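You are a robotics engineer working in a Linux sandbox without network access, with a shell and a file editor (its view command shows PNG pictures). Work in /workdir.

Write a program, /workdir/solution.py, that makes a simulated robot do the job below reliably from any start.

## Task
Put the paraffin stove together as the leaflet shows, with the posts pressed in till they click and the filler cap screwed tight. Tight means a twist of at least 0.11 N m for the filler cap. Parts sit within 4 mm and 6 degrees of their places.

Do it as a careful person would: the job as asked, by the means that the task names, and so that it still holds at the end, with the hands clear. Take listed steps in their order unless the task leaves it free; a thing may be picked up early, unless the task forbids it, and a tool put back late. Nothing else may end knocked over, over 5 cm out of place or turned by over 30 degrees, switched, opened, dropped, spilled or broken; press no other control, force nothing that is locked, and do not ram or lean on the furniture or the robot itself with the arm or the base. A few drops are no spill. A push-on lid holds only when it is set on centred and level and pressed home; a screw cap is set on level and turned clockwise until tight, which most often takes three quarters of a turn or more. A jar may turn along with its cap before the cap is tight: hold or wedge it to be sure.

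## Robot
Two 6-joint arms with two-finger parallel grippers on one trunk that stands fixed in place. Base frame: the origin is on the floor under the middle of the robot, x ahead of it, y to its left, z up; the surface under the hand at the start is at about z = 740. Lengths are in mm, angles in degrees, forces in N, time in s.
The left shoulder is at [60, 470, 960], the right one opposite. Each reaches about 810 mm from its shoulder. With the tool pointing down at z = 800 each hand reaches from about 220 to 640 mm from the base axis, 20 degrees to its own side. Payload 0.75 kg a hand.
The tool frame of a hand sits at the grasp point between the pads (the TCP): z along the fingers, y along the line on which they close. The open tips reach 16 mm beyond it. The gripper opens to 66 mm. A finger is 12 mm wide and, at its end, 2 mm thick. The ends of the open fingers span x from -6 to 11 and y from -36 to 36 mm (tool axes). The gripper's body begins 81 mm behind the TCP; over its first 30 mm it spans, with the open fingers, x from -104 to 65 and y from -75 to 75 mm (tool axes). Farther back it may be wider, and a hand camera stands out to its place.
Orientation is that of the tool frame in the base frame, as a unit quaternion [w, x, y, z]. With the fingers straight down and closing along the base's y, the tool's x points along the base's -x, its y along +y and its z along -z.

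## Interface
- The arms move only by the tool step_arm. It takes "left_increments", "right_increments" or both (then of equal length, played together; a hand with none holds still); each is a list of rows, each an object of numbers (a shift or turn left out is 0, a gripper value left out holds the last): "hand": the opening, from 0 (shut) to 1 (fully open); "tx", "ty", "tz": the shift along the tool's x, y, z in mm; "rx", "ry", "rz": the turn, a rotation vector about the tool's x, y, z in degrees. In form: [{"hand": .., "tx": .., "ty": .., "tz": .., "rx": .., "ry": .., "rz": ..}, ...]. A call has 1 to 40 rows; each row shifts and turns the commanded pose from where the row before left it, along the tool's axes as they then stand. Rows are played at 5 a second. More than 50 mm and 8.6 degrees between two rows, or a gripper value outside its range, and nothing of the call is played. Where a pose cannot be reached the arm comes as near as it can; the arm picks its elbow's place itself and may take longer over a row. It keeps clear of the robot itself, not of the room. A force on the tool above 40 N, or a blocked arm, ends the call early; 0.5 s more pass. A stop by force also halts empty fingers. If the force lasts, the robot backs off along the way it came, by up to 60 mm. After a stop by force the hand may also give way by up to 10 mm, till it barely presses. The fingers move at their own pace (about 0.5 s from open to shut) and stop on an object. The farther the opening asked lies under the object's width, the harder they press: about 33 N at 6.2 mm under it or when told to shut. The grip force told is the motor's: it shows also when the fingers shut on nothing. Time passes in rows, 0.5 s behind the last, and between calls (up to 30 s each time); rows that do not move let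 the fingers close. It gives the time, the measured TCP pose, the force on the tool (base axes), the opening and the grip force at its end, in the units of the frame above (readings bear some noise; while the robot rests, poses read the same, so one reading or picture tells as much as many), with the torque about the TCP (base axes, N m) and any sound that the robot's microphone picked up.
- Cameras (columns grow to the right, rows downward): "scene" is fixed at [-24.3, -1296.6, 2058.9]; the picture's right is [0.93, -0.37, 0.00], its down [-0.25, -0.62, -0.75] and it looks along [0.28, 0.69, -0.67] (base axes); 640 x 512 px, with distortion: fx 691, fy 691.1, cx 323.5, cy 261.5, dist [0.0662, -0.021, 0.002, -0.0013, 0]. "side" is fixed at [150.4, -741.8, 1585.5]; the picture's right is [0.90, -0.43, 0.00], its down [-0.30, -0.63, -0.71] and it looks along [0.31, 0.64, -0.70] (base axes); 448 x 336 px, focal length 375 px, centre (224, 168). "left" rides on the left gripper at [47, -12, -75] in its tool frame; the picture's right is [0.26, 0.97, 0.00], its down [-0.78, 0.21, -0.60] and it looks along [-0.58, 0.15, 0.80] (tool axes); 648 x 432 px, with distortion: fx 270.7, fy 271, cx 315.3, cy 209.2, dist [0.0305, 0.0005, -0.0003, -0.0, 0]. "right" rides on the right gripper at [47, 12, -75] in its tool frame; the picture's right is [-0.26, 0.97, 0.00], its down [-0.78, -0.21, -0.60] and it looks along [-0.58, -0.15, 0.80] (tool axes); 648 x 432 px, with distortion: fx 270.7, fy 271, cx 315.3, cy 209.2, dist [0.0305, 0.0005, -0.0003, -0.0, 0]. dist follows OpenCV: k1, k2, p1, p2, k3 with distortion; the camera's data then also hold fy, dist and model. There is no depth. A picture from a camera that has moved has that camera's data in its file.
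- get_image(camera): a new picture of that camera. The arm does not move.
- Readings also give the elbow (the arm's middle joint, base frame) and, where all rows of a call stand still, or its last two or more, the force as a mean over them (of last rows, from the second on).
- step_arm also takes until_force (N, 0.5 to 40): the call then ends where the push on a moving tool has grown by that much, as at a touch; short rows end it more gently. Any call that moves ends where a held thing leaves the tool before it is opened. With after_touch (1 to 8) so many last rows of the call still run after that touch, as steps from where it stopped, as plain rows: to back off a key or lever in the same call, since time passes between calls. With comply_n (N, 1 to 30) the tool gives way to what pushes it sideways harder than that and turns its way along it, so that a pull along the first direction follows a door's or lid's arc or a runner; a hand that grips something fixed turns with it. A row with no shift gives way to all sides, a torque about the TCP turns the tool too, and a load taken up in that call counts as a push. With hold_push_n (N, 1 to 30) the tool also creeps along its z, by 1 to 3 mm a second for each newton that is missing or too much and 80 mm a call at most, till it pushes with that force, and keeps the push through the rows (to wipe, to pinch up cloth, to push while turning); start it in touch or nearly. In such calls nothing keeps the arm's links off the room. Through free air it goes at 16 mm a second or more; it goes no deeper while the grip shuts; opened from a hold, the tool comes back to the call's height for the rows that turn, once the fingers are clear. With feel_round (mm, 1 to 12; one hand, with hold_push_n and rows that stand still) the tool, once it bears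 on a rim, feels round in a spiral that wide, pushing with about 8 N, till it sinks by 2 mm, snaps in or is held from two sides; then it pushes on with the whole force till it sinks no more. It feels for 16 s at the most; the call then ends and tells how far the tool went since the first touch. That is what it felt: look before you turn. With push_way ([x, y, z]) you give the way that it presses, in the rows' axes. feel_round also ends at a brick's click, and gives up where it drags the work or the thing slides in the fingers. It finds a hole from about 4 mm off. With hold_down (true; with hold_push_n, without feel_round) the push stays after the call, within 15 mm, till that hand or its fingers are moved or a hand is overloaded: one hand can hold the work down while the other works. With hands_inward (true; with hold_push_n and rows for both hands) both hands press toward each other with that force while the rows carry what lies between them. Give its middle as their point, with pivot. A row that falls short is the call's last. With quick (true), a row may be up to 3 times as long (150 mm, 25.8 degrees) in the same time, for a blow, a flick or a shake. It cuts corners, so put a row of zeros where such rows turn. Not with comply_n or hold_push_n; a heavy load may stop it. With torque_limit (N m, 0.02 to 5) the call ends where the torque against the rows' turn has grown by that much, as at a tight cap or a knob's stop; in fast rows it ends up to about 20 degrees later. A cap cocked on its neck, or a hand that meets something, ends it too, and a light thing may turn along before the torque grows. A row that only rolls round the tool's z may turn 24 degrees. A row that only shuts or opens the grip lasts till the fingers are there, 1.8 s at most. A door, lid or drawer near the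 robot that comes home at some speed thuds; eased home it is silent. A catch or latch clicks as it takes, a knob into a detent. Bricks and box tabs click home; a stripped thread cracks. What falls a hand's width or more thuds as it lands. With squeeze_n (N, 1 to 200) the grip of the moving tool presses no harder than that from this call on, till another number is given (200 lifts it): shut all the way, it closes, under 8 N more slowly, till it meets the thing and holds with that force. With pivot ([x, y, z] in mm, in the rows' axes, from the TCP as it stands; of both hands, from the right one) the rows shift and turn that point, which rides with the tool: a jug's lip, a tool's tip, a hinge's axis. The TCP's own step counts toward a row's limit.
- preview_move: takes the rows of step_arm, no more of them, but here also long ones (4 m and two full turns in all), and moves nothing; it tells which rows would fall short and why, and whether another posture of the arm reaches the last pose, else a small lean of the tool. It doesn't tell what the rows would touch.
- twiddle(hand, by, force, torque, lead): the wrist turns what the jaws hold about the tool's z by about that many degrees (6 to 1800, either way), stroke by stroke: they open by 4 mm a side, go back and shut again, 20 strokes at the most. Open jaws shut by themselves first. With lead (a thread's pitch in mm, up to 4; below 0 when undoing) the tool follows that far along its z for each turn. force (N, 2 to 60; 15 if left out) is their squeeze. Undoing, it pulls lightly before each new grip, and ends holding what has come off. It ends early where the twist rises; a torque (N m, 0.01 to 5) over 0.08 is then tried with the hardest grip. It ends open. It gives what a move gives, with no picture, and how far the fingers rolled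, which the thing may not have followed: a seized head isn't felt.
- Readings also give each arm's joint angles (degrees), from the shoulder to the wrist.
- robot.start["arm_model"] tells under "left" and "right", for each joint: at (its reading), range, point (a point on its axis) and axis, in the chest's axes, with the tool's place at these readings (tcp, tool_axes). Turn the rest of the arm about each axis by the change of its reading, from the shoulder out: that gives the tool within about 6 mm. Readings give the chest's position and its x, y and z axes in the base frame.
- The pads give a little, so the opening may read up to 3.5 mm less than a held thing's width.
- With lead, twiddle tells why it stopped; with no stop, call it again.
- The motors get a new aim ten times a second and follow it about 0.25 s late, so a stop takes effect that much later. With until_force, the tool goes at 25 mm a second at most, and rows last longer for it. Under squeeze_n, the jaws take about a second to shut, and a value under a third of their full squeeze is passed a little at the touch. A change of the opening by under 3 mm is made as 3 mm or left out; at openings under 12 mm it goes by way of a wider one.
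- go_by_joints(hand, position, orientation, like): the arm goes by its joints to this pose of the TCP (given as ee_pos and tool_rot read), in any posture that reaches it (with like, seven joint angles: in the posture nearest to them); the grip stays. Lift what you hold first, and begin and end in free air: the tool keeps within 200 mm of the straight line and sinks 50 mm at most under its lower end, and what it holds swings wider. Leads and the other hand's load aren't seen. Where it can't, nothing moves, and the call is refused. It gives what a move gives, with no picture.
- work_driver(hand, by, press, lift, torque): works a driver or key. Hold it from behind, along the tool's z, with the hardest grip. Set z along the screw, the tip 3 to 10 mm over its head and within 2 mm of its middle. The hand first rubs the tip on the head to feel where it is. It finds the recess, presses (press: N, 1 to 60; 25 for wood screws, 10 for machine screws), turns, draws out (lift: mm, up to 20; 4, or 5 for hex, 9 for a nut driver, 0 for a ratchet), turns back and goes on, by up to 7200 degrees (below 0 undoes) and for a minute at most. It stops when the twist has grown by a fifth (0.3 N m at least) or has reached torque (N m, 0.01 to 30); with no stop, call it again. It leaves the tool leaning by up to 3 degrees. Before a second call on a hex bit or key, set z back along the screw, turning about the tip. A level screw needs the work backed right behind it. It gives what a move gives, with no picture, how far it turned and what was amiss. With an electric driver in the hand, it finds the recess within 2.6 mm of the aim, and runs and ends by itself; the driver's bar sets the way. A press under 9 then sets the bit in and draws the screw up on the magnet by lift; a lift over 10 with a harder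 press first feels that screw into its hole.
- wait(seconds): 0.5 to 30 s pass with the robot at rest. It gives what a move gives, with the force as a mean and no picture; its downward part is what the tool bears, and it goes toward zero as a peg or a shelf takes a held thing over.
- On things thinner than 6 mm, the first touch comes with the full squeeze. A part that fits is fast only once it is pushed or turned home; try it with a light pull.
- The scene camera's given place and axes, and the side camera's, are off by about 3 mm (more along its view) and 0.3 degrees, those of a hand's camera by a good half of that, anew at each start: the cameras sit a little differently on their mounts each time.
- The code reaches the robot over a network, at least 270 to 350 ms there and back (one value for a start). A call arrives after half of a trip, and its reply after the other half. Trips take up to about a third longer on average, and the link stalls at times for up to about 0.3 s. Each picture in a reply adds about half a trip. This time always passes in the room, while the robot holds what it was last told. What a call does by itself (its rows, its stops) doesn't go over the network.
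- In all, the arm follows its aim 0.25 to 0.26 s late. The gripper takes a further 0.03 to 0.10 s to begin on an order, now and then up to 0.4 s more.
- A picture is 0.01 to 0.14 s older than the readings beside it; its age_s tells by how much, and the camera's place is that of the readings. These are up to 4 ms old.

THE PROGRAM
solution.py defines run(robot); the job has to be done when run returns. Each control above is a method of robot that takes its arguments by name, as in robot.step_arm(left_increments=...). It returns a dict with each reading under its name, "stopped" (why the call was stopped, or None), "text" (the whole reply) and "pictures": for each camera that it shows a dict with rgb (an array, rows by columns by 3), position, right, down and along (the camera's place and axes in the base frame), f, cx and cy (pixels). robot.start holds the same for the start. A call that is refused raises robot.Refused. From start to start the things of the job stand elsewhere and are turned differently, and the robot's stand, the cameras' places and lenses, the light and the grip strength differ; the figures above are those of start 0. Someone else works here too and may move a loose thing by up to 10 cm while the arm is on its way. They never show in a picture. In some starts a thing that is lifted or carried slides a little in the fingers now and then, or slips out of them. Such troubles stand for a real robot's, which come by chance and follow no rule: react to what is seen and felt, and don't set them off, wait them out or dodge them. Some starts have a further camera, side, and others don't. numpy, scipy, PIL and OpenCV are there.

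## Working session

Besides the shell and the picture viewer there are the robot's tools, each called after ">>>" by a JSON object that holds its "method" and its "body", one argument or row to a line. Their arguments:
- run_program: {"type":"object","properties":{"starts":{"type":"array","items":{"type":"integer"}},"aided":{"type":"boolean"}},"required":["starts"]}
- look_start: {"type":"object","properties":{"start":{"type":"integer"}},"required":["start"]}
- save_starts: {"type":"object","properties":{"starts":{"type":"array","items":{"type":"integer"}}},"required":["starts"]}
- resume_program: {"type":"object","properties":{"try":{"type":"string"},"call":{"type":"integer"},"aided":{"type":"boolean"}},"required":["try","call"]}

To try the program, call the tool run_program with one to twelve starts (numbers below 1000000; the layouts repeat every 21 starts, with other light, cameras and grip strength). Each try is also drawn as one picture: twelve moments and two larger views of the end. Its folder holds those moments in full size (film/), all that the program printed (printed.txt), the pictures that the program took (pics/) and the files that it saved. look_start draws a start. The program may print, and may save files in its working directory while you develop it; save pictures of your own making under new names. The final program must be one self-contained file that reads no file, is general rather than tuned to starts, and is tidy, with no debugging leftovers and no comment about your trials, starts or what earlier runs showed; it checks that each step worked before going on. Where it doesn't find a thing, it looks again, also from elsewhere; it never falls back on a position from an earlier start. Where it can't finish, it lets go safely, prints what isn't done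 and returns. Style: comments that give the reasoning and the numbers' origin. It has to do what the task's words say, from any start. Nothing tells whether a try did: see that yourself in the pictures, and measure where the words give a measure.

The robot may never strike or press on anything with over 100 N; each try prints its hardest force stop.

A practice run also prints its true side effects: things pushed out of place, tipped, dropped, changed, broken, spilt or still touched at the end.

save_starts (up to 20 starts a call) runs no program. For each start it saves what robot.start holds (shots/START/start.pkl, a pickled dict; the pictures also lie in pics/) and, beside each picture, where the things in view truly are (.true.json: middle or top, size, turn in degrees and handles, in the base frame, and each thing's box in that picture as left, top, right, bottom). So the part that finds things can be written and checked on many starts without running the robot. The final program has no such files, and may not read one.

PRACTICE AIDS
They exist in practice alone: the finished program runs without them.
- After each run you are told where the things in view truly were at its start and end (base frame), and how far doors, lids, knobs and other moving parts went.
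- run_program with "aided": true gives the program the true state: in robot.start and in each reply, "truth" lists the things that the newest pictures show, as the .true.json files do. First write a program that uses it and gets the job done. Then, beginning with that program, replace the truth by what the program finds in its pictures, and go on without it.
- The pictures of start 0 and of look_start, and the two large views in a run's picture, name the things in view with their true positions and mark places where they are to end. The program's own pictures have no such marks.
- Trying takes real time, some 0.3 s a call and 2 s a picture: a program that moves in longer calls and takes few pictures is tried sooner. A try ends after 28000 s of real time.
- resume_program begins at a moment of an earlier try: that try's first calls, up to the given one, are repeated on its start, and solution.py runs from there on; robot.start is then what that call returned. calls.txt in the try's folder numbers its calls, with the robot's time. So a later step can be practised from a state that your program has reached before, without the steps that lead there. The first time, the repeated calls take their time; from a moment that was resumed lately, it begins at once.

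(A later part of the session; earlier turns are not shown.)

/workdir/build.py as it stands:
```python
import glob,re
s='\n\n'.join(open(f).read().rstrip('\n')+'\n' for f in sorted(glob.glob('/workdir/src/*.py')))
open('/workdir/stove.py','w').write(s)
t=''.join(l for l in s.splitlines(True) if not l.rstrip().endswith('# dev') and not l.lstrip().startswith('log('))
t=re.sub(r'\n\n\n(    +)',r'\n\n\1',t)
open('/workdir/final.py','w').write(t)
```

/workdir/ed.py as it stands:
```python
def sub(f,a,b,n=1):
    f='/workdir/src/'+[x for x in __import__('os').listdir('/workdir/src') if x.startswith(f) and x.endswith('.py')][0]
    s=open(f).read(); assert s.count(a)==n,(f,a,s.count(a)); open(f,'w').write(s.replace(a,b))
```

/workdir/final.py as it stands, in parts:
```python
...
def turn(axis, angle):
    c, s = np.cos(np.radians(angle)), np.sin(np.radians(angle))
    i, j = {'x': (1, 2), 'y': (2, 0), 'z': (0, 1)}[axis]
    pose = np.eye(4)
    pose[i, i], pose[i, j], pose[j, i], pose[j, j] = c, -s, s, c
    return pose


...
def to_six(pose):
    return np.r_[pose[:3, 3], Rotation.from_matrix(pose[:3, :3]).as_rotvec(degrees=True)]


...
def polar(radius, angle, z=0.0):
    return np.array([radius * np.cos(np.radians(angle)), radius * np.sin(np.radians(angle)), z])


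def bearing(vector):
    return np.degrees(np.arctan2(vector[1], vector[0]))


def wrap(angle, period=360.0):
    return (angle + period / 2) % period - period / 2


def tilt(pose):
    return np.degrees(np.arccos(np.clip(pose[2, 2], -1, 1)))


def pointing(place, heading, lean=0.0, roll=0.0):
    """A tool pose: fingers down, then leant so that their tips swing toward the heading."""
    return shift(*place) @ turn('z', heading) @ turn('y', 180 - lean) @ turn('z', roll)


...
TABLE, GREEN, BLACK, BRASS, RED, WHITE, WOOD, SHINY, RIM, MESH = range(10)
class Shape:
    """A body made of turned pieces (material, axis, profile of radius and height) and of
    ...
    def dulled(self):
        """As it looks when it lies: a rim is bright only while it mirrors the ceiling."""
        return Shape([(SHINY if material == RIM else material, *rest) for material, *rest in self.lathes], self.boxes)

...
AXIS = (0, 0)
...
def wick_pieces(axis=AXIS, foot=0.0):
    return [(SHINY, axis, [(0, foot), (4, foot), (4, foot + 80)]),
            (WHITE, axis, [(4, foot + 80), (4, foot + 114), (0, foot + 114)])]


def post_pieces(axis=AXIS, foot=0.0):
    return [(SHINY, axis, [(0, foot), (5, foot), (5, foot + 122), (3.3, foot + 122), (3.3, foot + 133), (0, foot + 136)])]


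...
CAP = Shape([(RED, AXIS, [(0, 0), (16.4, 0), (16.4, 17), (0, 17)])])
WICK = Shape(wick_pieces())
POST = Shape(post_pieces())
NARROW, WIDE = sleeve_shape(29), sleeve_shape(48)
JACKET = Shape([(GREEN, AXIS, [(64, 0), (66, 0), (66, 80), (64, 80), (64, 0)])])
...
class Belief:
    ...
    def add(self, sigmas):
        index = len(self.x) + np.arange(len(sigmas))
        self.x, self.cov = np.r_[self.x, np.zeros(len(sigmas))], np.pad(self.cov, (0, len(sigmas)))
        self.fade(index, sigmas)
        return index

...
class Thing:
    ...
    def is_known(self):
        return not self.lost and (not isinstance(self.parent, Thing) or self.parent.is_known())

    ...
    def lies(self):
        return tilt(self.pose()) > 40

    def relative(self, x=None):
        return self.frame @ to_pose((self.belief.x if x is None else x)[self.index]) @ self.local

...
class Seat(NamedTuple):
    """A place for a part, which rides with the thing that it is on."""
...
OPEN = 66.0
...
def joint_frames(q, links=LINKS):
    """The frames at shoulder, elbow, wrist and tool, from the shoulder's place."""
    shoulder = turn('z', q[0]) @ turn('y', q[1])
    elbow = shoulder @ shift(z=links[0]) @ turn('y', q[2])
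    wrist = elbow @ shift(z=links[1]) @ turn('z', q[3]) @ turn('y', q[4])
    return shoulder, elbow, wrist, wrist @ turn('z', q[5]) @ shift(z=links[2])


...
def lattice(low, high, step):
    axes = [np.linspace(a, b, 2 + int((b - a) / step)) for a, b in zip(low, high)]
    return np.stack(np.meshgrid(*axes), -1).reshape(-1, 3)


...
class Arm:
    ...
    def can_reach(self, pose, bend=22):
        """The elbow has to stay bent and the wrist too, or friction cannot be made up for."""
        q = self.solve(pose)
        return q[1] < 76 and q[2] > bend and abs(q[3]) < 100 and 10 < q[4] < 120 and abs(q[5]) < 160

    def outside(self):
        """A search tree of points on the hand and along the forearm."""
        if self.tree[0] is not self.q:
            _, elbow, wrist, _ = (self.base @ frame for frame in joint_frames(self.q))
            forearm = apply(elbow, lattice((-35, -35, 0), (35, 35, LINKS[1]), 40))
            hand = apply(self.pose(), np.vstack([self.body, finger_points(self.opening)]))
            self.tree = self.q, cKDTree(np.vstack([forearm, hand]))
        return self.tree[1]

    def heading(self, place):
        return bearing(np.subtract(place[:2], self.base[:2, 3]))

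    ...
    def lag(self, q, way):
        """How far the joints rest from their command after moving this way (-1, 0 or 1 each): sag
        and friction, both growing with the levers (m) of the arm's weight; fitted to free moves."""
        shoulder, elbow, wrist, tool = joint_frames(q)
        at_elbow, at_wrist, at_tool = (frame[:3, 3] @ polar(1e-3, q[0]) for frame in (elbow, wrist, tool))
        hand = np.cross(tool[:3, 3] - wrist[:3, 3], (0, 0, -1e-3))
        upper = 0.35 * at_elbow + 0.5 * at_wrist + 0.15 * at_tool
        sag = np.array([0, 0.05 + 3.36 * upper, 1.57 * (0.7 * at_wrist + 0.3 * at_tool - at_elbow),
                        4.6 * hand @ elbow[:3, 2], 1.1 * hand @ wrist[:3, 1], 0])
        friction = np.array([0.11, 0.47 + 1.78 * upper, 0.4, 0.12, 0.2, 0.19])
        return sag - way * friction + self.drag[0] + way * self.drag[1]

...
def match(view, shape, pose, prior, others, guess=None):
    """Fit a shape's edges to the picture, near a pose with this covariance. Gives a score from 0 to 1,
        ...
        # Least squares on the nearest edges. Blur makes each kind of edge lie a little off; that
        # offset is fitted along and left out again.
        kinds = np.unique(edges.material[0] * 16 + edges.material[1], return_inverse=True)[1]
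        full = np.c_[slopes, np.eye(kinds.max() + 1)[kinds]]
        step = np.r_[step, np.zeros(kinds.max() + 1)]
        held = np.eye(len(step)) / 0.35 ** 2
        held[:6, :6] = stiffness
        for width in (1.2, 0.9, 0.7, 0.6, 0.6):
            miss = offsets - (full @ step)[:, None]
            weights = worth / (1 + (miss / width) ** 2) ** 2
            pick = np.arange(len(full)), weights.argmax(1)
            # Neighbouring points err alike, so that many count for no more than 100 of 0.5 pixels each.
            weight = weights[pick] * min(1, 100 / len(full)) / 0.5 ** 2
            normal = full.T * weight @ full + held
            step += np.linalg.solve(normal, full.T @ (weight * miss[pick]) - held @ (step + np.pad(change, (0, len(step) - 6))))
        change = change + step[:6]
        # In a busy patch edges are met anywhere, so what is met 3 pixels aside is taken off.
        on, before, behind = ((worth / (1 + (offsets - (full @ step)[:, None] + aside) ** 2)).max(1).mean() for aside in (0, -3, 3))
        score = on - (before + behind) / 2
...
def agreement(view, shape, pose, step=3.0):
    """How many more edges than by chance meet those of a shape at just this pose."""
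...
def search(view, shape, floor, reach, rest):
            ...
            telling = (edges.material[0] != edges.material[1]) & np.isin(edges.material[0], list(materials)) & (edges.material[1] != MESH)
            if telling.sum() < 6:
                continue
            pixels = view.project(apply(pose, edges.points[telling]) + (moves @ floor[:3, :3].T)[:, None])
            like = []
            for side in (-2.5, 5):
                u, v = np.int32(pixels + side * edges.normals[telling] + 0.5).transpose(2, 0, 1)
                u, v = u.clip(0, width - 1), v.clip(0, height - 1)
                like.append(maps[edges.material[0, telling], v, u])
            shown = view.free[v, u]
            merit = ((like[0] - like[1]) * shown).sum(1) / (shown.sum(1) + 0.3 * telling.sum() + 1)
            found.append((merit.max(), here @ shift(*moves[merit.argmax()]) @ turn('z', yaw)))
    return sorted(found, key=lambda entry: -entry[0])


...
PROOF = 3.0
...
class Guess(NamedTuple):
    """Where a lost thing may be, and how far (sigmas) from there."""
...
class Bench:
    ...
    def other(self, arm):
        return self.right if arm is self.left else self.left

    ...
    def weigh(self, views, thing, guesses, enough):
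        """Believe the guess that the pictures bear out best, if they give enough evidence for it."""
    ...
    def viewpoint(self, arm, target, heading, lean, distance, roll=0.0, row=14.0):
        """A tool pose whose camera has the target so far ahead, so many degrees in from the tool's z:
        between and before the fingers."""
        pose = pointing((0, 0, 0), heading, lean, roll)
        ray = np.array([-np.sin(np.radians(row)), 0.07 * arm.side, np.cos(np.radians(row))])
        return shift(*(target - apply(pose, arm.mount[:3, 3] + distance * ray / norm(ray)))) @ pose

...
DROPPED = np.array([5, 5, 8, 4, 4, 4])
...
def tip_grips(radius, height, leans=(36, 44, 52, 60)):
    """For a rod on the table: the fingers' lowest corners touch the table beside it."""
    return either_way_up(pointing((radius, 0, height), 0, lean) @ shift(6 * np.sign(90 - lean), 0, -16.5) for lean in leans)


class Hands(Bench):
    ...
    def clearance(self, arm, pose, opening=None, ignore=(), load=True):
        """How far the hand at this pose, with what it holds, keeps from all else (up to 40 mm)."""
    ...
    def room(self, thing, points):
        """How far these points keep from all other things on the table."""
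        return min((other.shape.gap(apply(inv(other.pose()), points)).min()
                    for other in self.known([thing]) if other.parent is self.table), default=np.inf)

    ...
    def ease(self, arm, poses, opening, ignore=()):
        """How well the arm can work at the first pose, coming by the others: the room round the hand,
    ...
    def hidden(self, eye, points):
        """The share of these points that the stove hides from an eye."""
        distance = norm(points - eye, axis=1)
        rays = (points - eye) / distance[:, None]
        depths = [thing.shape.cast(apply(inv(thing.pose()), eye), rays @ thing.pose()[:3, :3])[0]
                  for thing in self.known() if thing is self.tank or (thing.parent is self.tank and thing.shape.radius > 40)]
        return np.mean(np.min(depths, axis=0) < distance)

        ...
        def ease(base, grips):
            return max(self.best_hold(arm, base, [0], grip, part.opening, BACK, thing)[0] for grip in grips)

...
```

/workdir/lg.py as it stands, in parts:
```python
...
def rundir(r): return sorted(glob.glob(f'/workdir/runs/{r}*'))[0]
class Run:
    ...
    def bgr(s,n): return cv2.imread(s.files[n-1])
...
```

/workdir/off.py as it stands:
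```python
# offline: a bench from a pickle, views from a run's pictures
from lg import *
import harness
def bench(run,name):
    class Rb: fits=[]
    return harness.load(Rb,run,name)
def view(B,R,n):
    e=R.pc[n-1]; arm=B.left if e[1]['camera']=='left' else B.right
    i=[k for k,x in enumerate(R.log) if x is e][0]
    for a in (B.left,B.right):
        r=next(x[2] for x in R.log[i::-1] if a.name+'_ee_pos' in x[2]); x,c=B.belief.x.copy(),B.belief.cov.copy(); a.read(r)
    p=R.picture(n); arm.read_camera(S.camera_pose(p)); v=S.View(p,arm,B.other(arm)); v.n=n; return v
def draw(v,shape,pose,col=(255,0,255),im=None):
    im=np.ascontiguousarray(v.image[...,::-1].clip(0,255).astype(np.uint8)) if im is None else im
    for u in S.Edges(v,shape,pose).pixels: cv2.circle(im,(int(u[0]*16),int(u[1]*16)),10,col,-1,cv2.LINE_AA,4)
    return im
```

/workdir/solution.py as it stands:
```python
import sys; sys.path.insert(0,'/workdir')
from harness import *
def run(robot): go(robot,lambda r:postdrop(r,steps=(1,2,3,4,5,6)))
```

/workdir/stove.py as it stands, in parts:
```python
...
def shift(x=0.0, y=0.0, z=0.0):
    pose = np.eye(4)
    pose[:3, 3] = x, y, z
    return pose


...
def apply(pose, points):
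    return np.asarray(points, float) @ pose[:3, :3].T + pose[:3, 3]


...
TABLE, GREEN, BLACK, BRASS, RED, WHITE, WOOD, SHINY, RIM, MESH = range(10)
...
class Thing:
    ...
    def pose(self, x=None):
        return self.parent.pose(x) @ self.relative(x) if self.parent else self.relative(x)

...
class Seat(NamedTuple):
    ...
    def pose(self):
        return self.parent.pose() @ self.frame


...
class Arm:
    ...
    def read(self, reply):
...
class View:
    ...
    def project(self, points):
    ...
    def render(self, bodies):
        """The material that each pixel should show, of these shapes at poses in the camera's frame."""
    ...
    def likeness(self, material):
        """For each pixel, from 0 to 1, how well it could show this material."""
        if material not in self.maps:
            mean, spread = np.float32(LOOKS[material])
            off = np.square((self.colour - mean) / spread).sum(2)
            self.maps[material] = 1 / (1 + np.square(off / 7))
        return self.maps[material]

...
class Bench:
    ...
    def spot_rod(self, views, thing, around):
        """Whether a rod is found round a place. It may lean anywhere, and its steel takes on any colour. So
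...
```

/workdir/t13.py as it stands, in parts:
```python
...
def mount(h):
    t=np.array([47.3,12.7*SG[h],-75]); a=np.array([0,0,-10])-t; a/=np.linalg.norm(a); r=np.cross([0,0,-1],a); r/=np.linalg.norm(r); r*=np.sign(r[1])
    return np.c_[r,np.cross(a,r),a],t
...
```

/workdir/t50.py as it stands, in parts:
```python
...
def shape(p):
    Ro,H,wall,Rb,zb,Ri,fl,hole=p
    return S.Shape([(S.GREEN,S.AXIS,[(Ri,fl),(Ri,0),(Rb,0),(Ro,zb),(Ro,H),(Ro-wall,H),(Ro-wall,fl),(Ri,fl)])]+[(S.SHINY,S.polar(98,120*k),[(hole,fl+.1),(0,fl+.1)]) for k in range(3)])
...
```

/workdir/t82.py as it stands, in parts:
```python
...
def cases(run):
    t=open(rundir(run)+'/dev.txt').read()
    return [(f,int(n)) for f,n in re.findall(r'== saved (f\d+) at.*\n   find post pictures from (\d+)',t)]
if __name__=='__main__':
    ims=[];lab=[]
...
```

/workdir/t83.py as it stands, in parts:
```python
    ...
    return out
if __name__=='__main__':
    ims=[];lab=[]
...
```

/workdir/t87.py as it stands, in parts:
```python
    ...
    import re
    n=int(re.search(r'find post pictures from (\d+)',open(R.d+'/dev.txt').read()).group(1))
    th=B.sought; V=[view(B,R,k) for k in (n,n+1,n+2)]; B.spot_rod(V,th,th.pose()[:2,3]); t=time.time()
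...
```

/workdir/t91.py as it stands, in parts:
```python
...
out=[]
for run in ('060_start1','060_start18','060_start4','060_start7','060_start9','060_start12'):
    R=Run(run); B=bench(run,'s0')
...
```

```bash
cd /workdir && cp -r src src_060 && python3 - <<'E'
from ed import sub
sub('b',"(TABLE, shift(500, 0, -1), (275, 640, 1)), (BLACK, shift(z=50), (205, 700, 50)),\n                      (BLACK, shift(z=-3), (5000, 5000, 1))])",
 "(TABLE, shift(600, 0, -1), (345, 640, 1)), (BLACK, shift(z=-3), (5000, 5000, 1))])")
sub('b',"# The table's top short of its edges, the robot's platform, and whatever lies round them.","# The table's top, 25 mm short of its edges, and whatever lies round it.")
sub('e',"""        material, plain = self.render(bodies), (TABLE, WOOD, GREEN)
        explained = np.max([self.likeness(kind) * cv2.dilate(np.uint8(material == kind), np.ones((5, 5))) for kind in plain], axis=0)
        telling = self.free * cv2.erode(np.uint8(np.isin(material, plain)), np.ones((5, 5)))
""","""        material = self.render(bodies)
        masks = {kind: np.uint8(material == kind) for kind in (TABLE, WOOD, GREEN)}
        explained = np.max([self.likeness(kind) * cv2.dilate(mask, np.ones((5, 5))) for kind, mask in masks.items()], axis=0)
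        # Shaded sides and glints on enamel make streaks too, so these count for less than the table.
        telling = self.free * sum(weight * cv2.erode(masks[kind], np.ones((size, size)))
                                  for kind, size, weight in ((TABLE, 7, 1.0), (WOOD, 11, 0.5), (GREEN, 15, 0.3)))
        telling = np.float32(telling)
""")
E
python3 build.py; cat > t92.py <<'E'
from off import *
import re,time,sys
LOG=[]; S.log=lambda *a:LOG.append(a)
def cases(run):
    txt=open(rundir(run)+'/dev.txt').read()
    f=re.findall(r'saved (f\d+) at.*\n   find post pictures from (\d+)',txt)
    return [(a,int(b)) for a,b in f]
def one(run,f,n,R):
    B=bench(run,f); V=[view(B,R,k) for k in (n,n+1,n+2)]; th=B.sought; LOG.clear()
    if not hasattr(th,'lost'): return
    t=time.time(); ok=B.spot_rod(V,th,th.pose()[:2,3]); t=time.time()-t
    rod=[a for a in LOG if a[0]=='  rod'][0]
    print(run,n,'%.1fs'%t,*rod[1:],'| ev',[float(a[4]) for a in LOG if a[0]=='  guess'],ok,flush=True)
    v=V[1]; im=R.bgr(v.n); eye=S.inv(v.pose())@B.table.pose()
    for s in (-68,68): cv2.circle(im,tuple(np.int32(v.project(S.apply(eye,rod[1]+s*rod[2])))),3,(255,0,255),-1)
    c=np.int32(v.project(S.apply(eye,rod[1])))
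    return cv2.resize(cv2.getRectSubPix(im,(170,170),tuple(map(float,c))),None,fx=1.3,fy=1.3,interpolation=cv2.INTER_CUBIC),f'{run[1:3]}_{run[9:]}:{n} {rod[3]:.0f}'
if __name__=='__main__':
    ims=[];lab=[]
    for run in sys.argv[2:]:
        R=Run(run); cs=cases(run)
        for f,n in cs[:1]+(cs[1:6] if run in('060_start1','060_start18') else []):
            try: a,b=one(run,f,n,R)
            except Exception as e: print(run,f,'ERR',repr(e)); continue
            cv2.putText(a,b,(3,13),0,.45,(0,255,255),1); ims.append(a)
    while len(ims)%7: ims.append(0*ims[0])
    cv2.imwrite(sys.argv[1],np.vstack([np.hstack(ims[i:i+7]) for i in range(0,len(ims),7)]))
E
(python3 t92.py v/a.png 056_start{0,1,2,3,4,5,6,7,8,9} 058_start{10,11,12,13,14,15,16,17} > /tmp/a.txt &  python3 t92.py v/b.png 059_start{10,13,16,17,18,19} 060_start{1,18,4,9,20} > /tmp/b.txt; wait); cat /tmp/a.txt /tmp/b.txt; python3 -c "
import cv2,numpy as np; cv2.imwrite('v/c.png',np.vstack([cv2.imread('v/a.png'),cv2.imread('v/b.png')]))"
```

```text
056_start0 74 1.0s [618.07 433.53  95.83] [-0.12  0.04  0.99] 13.64 | ev [] False
056_start1 72 1.0s [534.4  164.2   77.63] [0.31 0.62 0.72] 2.83 | ev [] False
056_start2 74 1.2s [632.45 340.82   4.46] [ 0.82 -0.57  0.02] 122.47 | ev [32.4] True
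056_start3 79 1.0s [600.99 385.09  81.25] [ 0.03  0.01 -1.  ] 16.7 | ev [] False
056_start4 70 1.3s [627.15 436.97  38.57] [-0.93 -0.02  0.36] 44.42 | ev [45.2] True
056_start5 74 1.3s [626.85 397.49  37.29] [-0.89  0.27  0.37] 63.41 | ev [58.0] True
056_start6 70 1.4s [632.13 456.87  36.47] [-0.91 -0.25  0.32] 62.44 | ev [39.9] True
056_start7 72 1.1s [665.13 376.48  36.56] [-0.89  0.26  0.38] 64.72 | ev [54.5] True
056_start8 71 1.2s [667.73 378.18  16.21] [-0.16  0.97  0.2 ] 100.19 | ev [29.6] True
056_start9 73 0.9s [518.98 337.91  61.95] [-0.19  0.43  0.88] 9.45 | ev [] False
058_start10 27 0.9s [538.89 308.88 110.4 ] [-0.11 -0.19  0.98] 6.3 | ev [] False
058_start11 30 1.5s [589.05 316.48  55.63] [-0.15 -0.98  0.15] 73.12 | ev [22.6] True
058_start12 32 1.5s [634.28 185.81  10.03] [0.13 0.99 0.08] 115.57 | ev [12.2] True
058_start13 30 1.3s [699.6  409.19  29.95] [-0.88 -0.38  0.28] 60.95 | ev [25.0] True
058_start14 27 1.0s [560.05 145.96  68.91] [-0.04  0.26  0.96] 2.58 | ev [] False
058_start15 27 0.9s [639.91 405.76  79.65] [ 0.03 -0.01 -1.  ] 14.53 | ev [] False
058_start16 27 1.1s [631.71 437.06  29.99] [-0.95  0.25  0.21] 74.35 | ev [11.0] True
058_start17 27 0.9s [707.75 394.69  41.61] [-0.89 -0.22  0.41] 45.45 | ev [41.8] True
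059_start10 27 1.3s [739.93 390.66  29.34] [-0.9   0.24  0.36] 53.68 | ev [35.9] True
059_start13 30 1.0s [630.29 397.85  80.62] [-0.08  0.04  1.  ] 12.28 | ev [] False
059_start16 27 1.1s [648.9  424.46  27.4 ] [-0.93  0.15  0.33] 70.45 | ev [36.0] True
059_start17 27 1.3s [737.04 407.13  31.  ] [-0.88 -0.3   0.36] 53.02 | ev [39.2] True
059_start18 27 1.3s [459.94 355.29  18.96] [0.85 0.49 0.2 ] 115.6 | ev [11.8] True
059_start19 30 1.3s [756.32 406.87  88.94] [ 0.55 -0.19  0.81] 84.99 | ev [35.8] True
060_start1 106 1.4s [746.5  439.45  36.88] [-0.93 -0.2   0.31] 54.24 | ev [40.2] True
060_start1 116 1.0s [728.72  49.29  68.1 ] [-0.94 -0.07  0.33] 26.6 | ev [] False
060_start1 123 1.3s [686.14  20.71  48.05] [0.92 0.37 0.15] 30.75 | ev [] True
060_start1 127 1.1s [374.63  51.12  62.42] [ 0.45 -0.02 -0.89] 4.64 | ev [] False
060_start1 130 1.1s [595.72 -98.59 109.41] [-0.24 -0.18  0.95] 22.61 | ev [] False
060_start1 133 1.2s [376.85  56.89  62.16] [-0.45  0.05  0.89] 4.89 | ev [] False
060_start18 105 1.4s [764.59 508.41   9.02] [-0.72  0.69  0.01] 36.31 | ev [15.7] True
060_start18 112 1.1s [471.86 275.46  38.43] [ 0.52 -0.67 -0.53] 9.94 | ev [] False
060_start18 116 1.3s [ 745.88 -152.12   41.83] [-0.99  0.09  0.08] 19.99 | ev [] False
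060_start18 126 1.0s [383.18  65.97  62.42] [ 0.44  0.1  -0.89] 11.16 | ev [] False
060_start18 130 1.1s [587.34 -92.26  83.09] [ 0.82 -0.1   0.56] 4.59 | ev [] False
060_start18 133 1.1s [ 571.06 -195.38   95.48] [ 0.66 -0.08 -0.74] 11.21 | ev [] False
060_start4 108 1.0s [685.35 367.36   6.04] [-1.    0.06  0.05] 57.94 | ev [42.1] True
060_start9 102 0.8s [659.1  458.35  37.08] [-0.94 -0.09  0.33] 53.31 | ev [37.7] True
060_start20 105 1.0s [508.72 312.39   4.72] [-0.15 -0.99  0.01] 66.45 | ev [42.7] True
```

View /workdir/v/c.png

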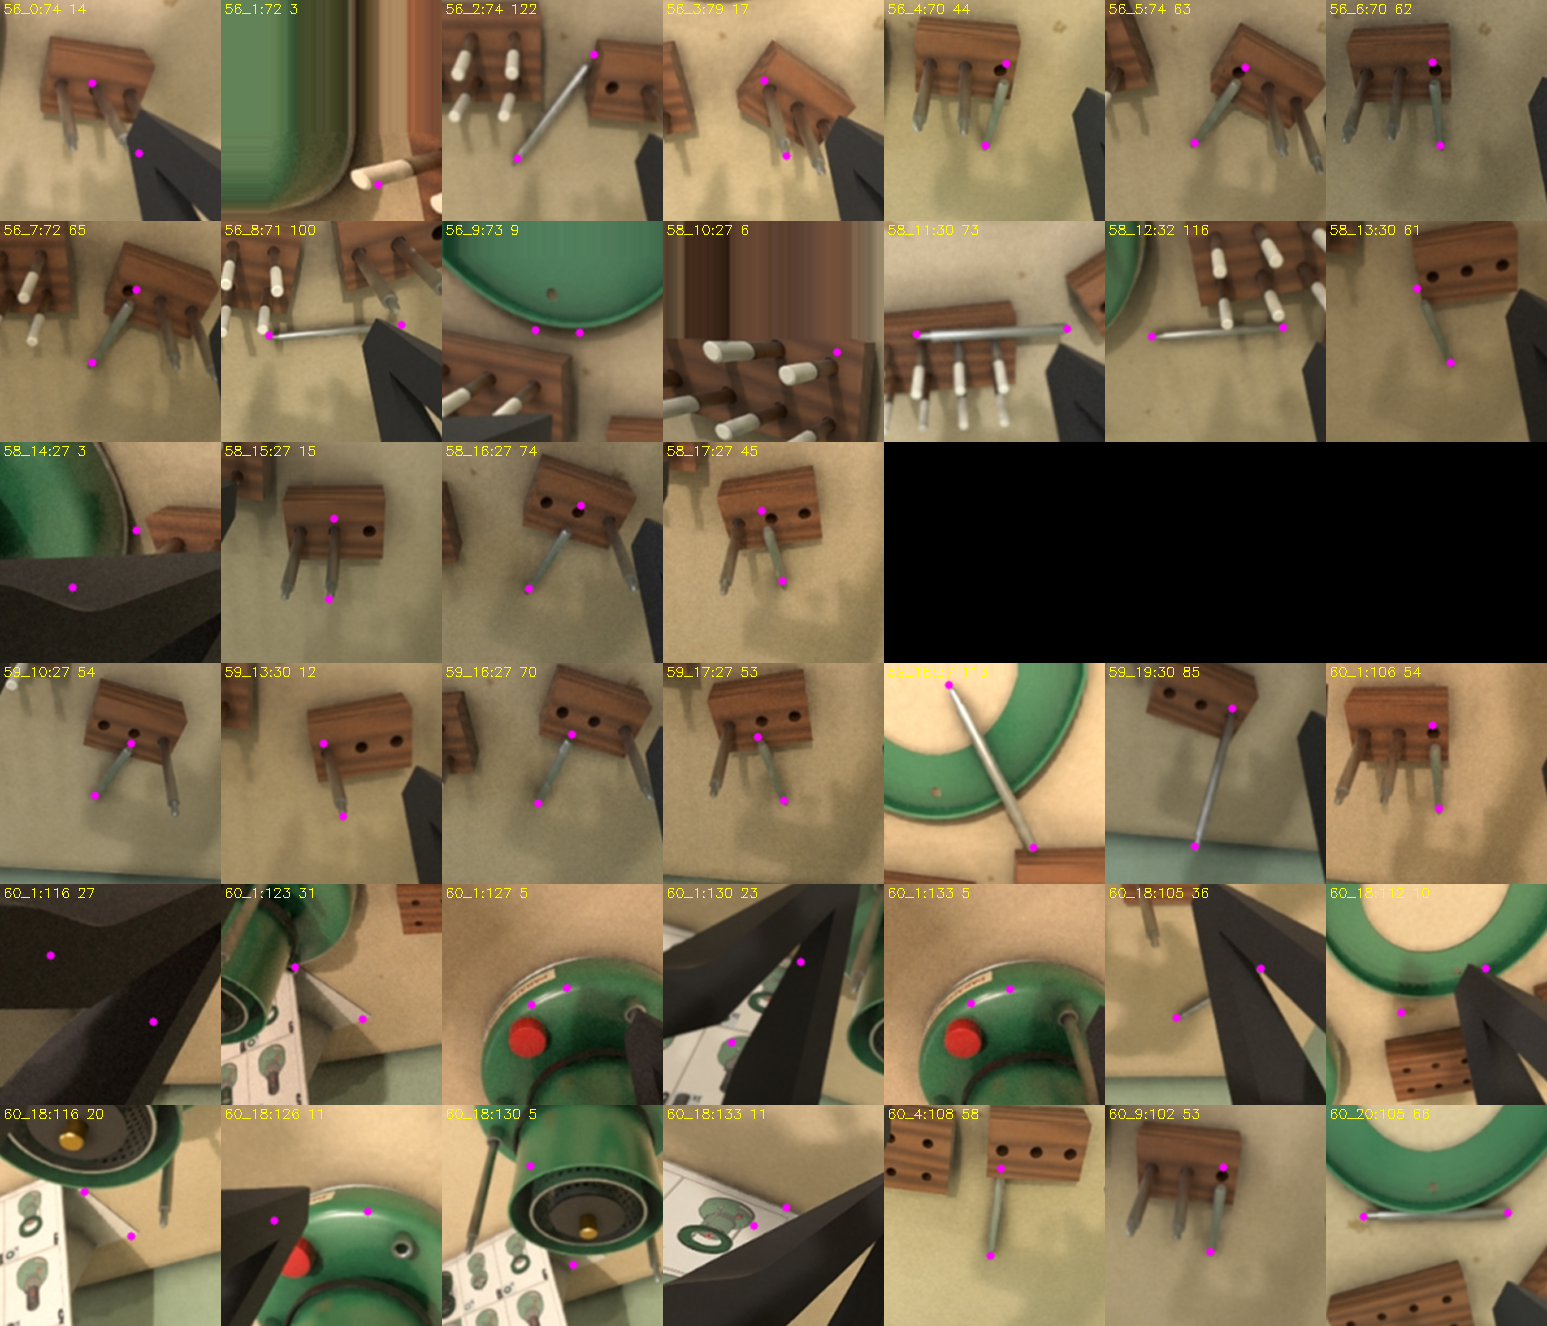

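```bash
cd /workdir && python3 - <<'E'
from ed import sub
sub('f',"        if merit < 30:\n            return False","        # Rods score 36 and more, the leaflet's edges up to 31.\n        if merit < 34:\n            return False")
E
python3 build.py; awk 'length>130{print FILENAME": "FNR": "length": "$0}' final.py; cat build.py; python3 - <<'E'
import ast,re
src=open('/workdir/final.py').read(); t=ast.parse(src)
names=set()
for n in ast.walk(t):
    if isinstance(n,(ast.FunctionDef,ast.ClassDef)): names.add(n.name)
    if isinstance(n,ast.Name) and isinstance(n.ctx,ast.Store): names.add(n.id)
    if isinstance(n,ast.Attribute) and isinstance(n.ctx,ast.Store): names.add(n.attr)
    if isinstance(n,ast.arg): names.add(n.arg)
print([n for n in names if len(re.findall(r'\b'+n+r'\b',src))<2])
# per function unused locals
for f in ast.walk(t):
    if isinstance(f,ast.FunctionDef):
        st={n.id for n in ast.walk(f) if isinstance(n,ast.Name) and isinstance(n.ctx,ast.Store)}|{a.arg for a in f.args.args}
        ld={n.id for n in ast.walk(f) if isinstance(n,ast.Name) and isinstance(n.ctx,ast.Load)}
        u=st-ld-{'_','self'}
        if u: print(f.name,u)
E
```

```text
final.py: 196: 139:     return Shape([(MESH, AXIS, [(outer - 2, 80), (outer - 2, 0), (outer, 0), (outer, 2), (wall, 3), (wall, 77), (outer, 78), (outer, 80)]),
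final.py: 870: 132:         on, before, behind = ((worth / (1 + (offsets - (full @ step)[:, None] + aside) ** 2)).max(1).mean() for aside in (0, -3, 3))
final.py: 914: 138:             telling = (edges.material[0] != edges.material[1]) & np.isin(edges.material[0], list(materials)) & (edges.material[1] != MESH)
final.py: 985: 131:         score, count, change, information = match(view, thing.shape.dulled() if thing.lies() else thing.shape, pose, prior, others,
final.py: 1032: 142:         ring = apply(pose, [polar(radius, angle, level * thing.shape.top) for radius in (0, inner / 2, inner) for angle in range(0, 360, 45)])
final.py: 1171: 135:         poses = (self.viewpoint(arm, target, arm.heading(target) + swing, lean + more, distance, roll, 18) for more in range(0, 25, 4))
final.py: 1362: 143:         options = [(0.03 * more + 0.02 * abs(swing), self.viewpoint(arm, target, arm.heading(target) + swing, lean, part.watch + more, row=20))
final.py: 1369: 139:         options = [(cost + 12 * self.hidden(apply(pose, arm.mount[:3, 3]), wanted), pose) for cost, pose in options if arm.can_reach(pose)]
final.py: 1392: 134:         pose = next((pose for pose in poses if arm.can_reach(pose) and self.clearance(arm, pose, OPEN, [self.other(arm)]) > 20), None)
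final.py: 1421: 135:         guesses = [Guess(known, DROPPED / (3 if is_rod else 1)) for known in (thing.origin, seat) if known and known.parent.is_known()]
final.py: 1438: 142:             if views and (self.weigh(views, thing, guesses, (7 if is_rod else 4) * PROOF) or (is_rod and self.spot_rod(views, thing, place))):
final.py: 1503: 138:         beds = [Seat(self.table, shift(*place) @ turn('z', arm.heading(place) + yaw)) for place in places for yaw in (-105, -75, 75, 105)]
final.py: 1505: 135:         beds = [bed for bed in beds if self.room(thing, apply(bed.pose() @ lying, lattice((0, 0, -25), (0, 0, length + 25), 30))) > 20]
final.py: 1506: 131:         beds = [(min(ease(bed.pose() @ turn('z', yaw) @ lying, part.fallen[0]['grips']) for yaw in (0, 180)), bed) for bed in beds]
final.py: 1529: 137:         frames = [thing.relative() @ inv(lying) @ shift(along) @ turn('z', yaw) for along in np.arange(-60, 60, 1.5) for yaw in (0, 180)]
final.py: 1531: 140:         frame = max(frames, key=lambda frame: sum(agreement(view, thing.shape, eye @ frame @ lying, 1.5) for view, eye in zip(views, eyes)))
final.py: 1714: 135:             poses = (pointing(spot, arm.heading(spot) + swing, lean) @ shift(z=-13) for swing in (0, -20, 20) for lean in (20, 30, 40))
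final.py: 1745: 135:         return norm(pose[:3, 3]) < 3 and tilt(pose) < 4.5 and not (thing.period and abs(wrap(bearing(pose[:, 0]), thing.period)) > 4.5)
final.py: 1875: 131:                  hover=40, entry=18, play=0.8, watch=230, stop=-8, push=30, fallen=[dict(grips=tip_grips(5, 108), stop=4, push=0)])
import glob,re
s='\n\n'.join(open(f).read().rstrip('\n')+'\n' for f in sorted(glob.glob('/workdir/src/*.py')))
open('/workdir/stove.py','w').write(s)
t=''.join(l for l in s.splitlines(True) if not l.rstrip().endswith('# dev') and not l.lstrip().startswith('log('))
t=re.sub(r'\n\n\n(    +)',r'\n\n\1',t)
open('/workdir/final.py','w').write(t)
['WICK', 'POST', 'run']
outside {'wrist'}
lag {'shoulder'}
```

```bash
cd /workdir && python3 - <<'E'
from ed import sub
sub('b',"""    return Shape([(MESH, AXIS, [(outer - 2, 80), (outer - 2, 0), (outer, 0), (outer, 2), (wall, 3), (wall, 77), (outer, 78), (outer, 80)]),
                  (RIM, AXIS, [(outer, 80), (outer - 2, 80)])])""",
"""    profile = [(outer - 2, 80), (outer - 2, 0), (outer, 0), (outer, 2), (wall, 3), (wall, 77), (outer, 78), (outer, 80)]
    return Shape([(MESH, AXIS, profile), (RIM, AXIS, [(outer, 80), (outer - 2, 80)])])""")
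sub('b',"WICK = Shape(wick_pieces())\nPOST = Shape(post_pieces())\n","WICK = Shape(wick_pieces())  # dev\nPOST = Shape(post_pieces())  # dev\n")
sub('d',"_, elbow, wrist, _ = (self.base @ frame for frame in joint_frames(self.q))","elbow = self.base @ joint_frames(self.q)[1]")
sub('d',"        shoulder, elbow, wrist, tool = joint_frames(q)\n        at_elbow","        _, elbow, wrist, tool = joint_frames(q)\n        at_elbow")
sub('e',"""        on, before, behind = ((worth / (1 + (offsets - (full @ step)[:, None] + aside) ** 2)).max(1).mean() for aside in (0, -3, 3))
""","""        miss = offsets - (full @ step)[:, None]
        on, before, behind = ((worth / (1 + (miss + aside) ** 2)).max(1).mean() for aside in (0, -3, 3))
""")
sub('e',"""            telling = (edges.material[0] != edges.material[1]) & np.isin(edges.material[0], list(materials)) & (edges.material[1] != MESH)
""","""            front, back = edges.material
            telling = (front != back) & np.isin(front, list(materials)) & (back != MESH)
""")
sub('e',"like.append(maps[edges.material[0, telling], v, u])","like.append(maps[front[telling], v, u])")
sub('e',"""        telling = self.free * sum(weight * cv2.erode(masks[kind], np.ones((size, size)))
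                                  for kind, size, weight in ((TABLE, 7, 1.0), (WOOD, 11, 0.5), (GREEN, 15, 0.3)))
        telling = np.float32(telling)
""","""        telling = self.free * sum(np.float32(weight) * cv2.erode(masks[kind], np.ones((size, size)))
                                  for kind, size, weight in ((TABLE, 7, 1.0), (WOOD, 11, 0.5), (GREEN, 15, 0.3)))
""")
sub('f',"""        score, count, change, information = match(view, thing.shape.dulled() if thing.lies() else thing.shape, pose, prior, others,
                                                  None if guess is None else to_six(inv(pose) @ guess))
""","""        shape = thing.shape.dulled() if thing.lies() else thing.shape
        start = None if guess is None else to_six(inv(pose) @ guess)
        score, count, change, information = match(view, shape, pose, prior, others, start)
""")
sub('f',"""        ring = apply(pose, [polar(radius, angle, level * thing.shape.top) for radius in (0, inner / 2, inner) for angle in range(0, 360, 45)])
""","""        ring = apply(pose, [polar(radius, angle, level * thing.shape.top)
                            for radius in (0, inner / 2, inner) for angle in range(0, 360, 45)])
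""")
sub('f',"""        poses = (self.viewpoint(arm, target, arm.heading(target) + swing, lean + more, distance, roll, 18) for more in range(0, 25, 4))
""","""        heading = arm.heading(target) + swing
        poses = (self.viewpoint(arm, target, heading, lean + more, distance, roll, 18) for more in range(0, 25, 4))
""")
sub('g',"""        options = [(0.03 * more + 0.02 * abs(swing), self.viewpoint(arm, target, arm.heading(target) + swing, lean, part.watch + more, row=20))
""","""        options = [(0.03 * more + 0.02 * abs(swing),
                    self.viewpoint(arm, target, arm.heading(target) + swing, lean, part.watch + more, row=20))
""")
sub('g',"""        options = [(cost + 12 * self.hidden(apply(pose, arm.mount[:3, 3]), wanted), pose) for cost, pose in options if arm.can_reach(pose)]
""","""        options = [(cost + 12 * self.hidden(apply(pose, arm.mount[:3, 3]), wanted), pose)
                   for cost, pose in options if arm.can_reach(pose)]
""")
sub('g',"""        pose = next((pose for pose in poses if arm.can_reach(pose) and self.clearance(arm, pose, OPEN, [self.other(arm)]) > 20), None)
""","""        pose = next((pose for pose in filter(arm.can_reach, poses) if self.clearance(arm, pose, OPEN, [self.other(arm)]) > 20), None)
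""") if 0 else sub('g',"""        pose = next((pose for pose in poses if arm.can_reach(pose) and self.clearance(arm, pose, OPEN, [self.other(arm)]) > 20), None)
""","""        pose = next((pose for pose in poses
                     if arm.can_reach(pose) and self.clearance(arm, pose, OPEN, [self.other(arm)]) > 20), None)
""")
sub('g',"""        guesses = [Guess(known, DROPPED / (3 if is_rod else 1)) for known in (thing.origin, seat) if known and known.parent.is_known()]
""","""        guesses = [Guess(known, DROPPED / (3 if is_rod else 1))
                   for known in (thing.origin, seat) if known and known.parent.is_known()]
""")
sub('g',"""            if views and (self.weigh(views, thing, guesses, (7 if is_rod else 4) * PROOF) or (is_rod and self.spot_rod(views, thing, place))):
                return
""","""            if views and (self.weigh(views, thing, guesses, (7 if is_rod else 4) * PROOF)
                          or (is_rod and self.spot_rod(views, thing, place))):
                return
""")
sub('g',"""        beds = [Seat(self.table, shift(*place) @ turn('z', arm.heading(place) + yaw)) for place in places for yaw in (-105, -75, 75, 105)]
""","""        beds = [Seat(self.table, shift(*place) @ turn('z', arm.heading(place) + yaw))
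                for place in places for yaw in (-105, -75, 75, 105)]
""")
sub('g',"""        beds = [bed for bed in beds if self.room(thing, apply(bed.pose() @ lying, lattice((0, 0, -25), (0, 0, length + 25), 30))) > 20]
        beds = [(min(ease(bed.pose() @ turn('z', yaw) @ lying, part.fallen[0]['grips']) for yaw in (0, 180)), bed) for bed in beds]
""","""        span = apply(lying, lattice((0, 0, -25), (0, 0, length + 25), 30))
        beds = [(min(ease(bed.pose() @ turn('z', yaw) @ lying, part.fallen[0]['grips']) for yaw in (0, 180)), bed)
                for bed in beds if self.room(thing, apply(bed.pose(), span)) > 20]
""")
sub('g',"""        frames = [thing.relative() @ inv(lying) @ shift(along) @ turn('z', yaw) for along in np.arange(-60, 60, 1.5) for yaw in (0, 180)]
""","""        frames = [thing.relative() @ inv(lying) @ shift(along) @ turn('z', yaw)
                  for along in np.arange(-60, 60, 1.5) for yaw in (0, 180)]
""")
sub('g',"""        frame = max(frames, key=lambda frame: sum(agreement(view, thing.shape, eye @ frame @ lying, 1.5) for view, eye in zip(views, eyes)))
""","""        frame = max(frames, key=lambda frame: sum(agreement(view, thing.shape, eye @ frame @ lying, 1.5)
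                                                  for view, eye in zip(views, eyes)))
""")
sub('g',"""            poses = (pointing(spot, arm.heading(spot) + swing, lean) @ shift(z=-13) for swing in (0, -20, 20) for lean in (20, 30, 40))
""","""            poses = (pointing(spot, arm.heading(spot) + swing, lean) @ shift(z=-13)
                     for swing in (0, -20, 20) for lean in (20, 30, 40))
""")
sub('g',"""        return norm(pose[:3, 3]) < 3 and tilt(pose) < 4.5 and not (thing.period and abs(wrap(bearing(pose[:, 0]), thing.period)) > 4.5)
""","""        yaw = wrap(bearing(pose[:, 0]), thing.period) if thing.period else 0
        return norm(pose[:3, 3]) < 3 and max(tilt(pose), abs(yaw)) < 4.5
""")
sub('h',"""                 hover=40, entry=18, play=0.8, watch=230, stop=-8, push=30, fallen=[dict(grips=tip_grips(5, 108), stop=4, push=0)])
""","""                 hover=40, entry=18, play=0.8, watch=230, stop=-8, push=30,
                 fallen=[dict(grips=tip_grips(5, 108), stop=4, push=0)])
""")
E
python3 build.py; awk 'length>130{print FILENAME": "FNR": "length}' final.py; python3 t92.py v/a.png 060_start4 058_start11 && python3 -c "import final" && cp final.py solution.py && cp -r src src_061 && grep -n "log\b\|dev\|truth" solution.py
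```

```text
060_start4 108 1.2s [685.35 367.36   6.04] [-1.    0.06  0.05] 57.94 | ev [42.1] True
058_start11 30 1.2s [589.05 316.48  55.63] [-0.15 -0.98  0.15] 73.12 | ev [22.6] True
621:# Each material's looks, taken from pictures of it: mean and spread of log brightness, of log
622:# red/green and of log green/blue, all against the table in the same picture.
674:        red, green, blue = cv2.split(np.log(self.image + 10))
1154:        """The first fits were linearised far from the truth, so they are done again from here. Gives the
```

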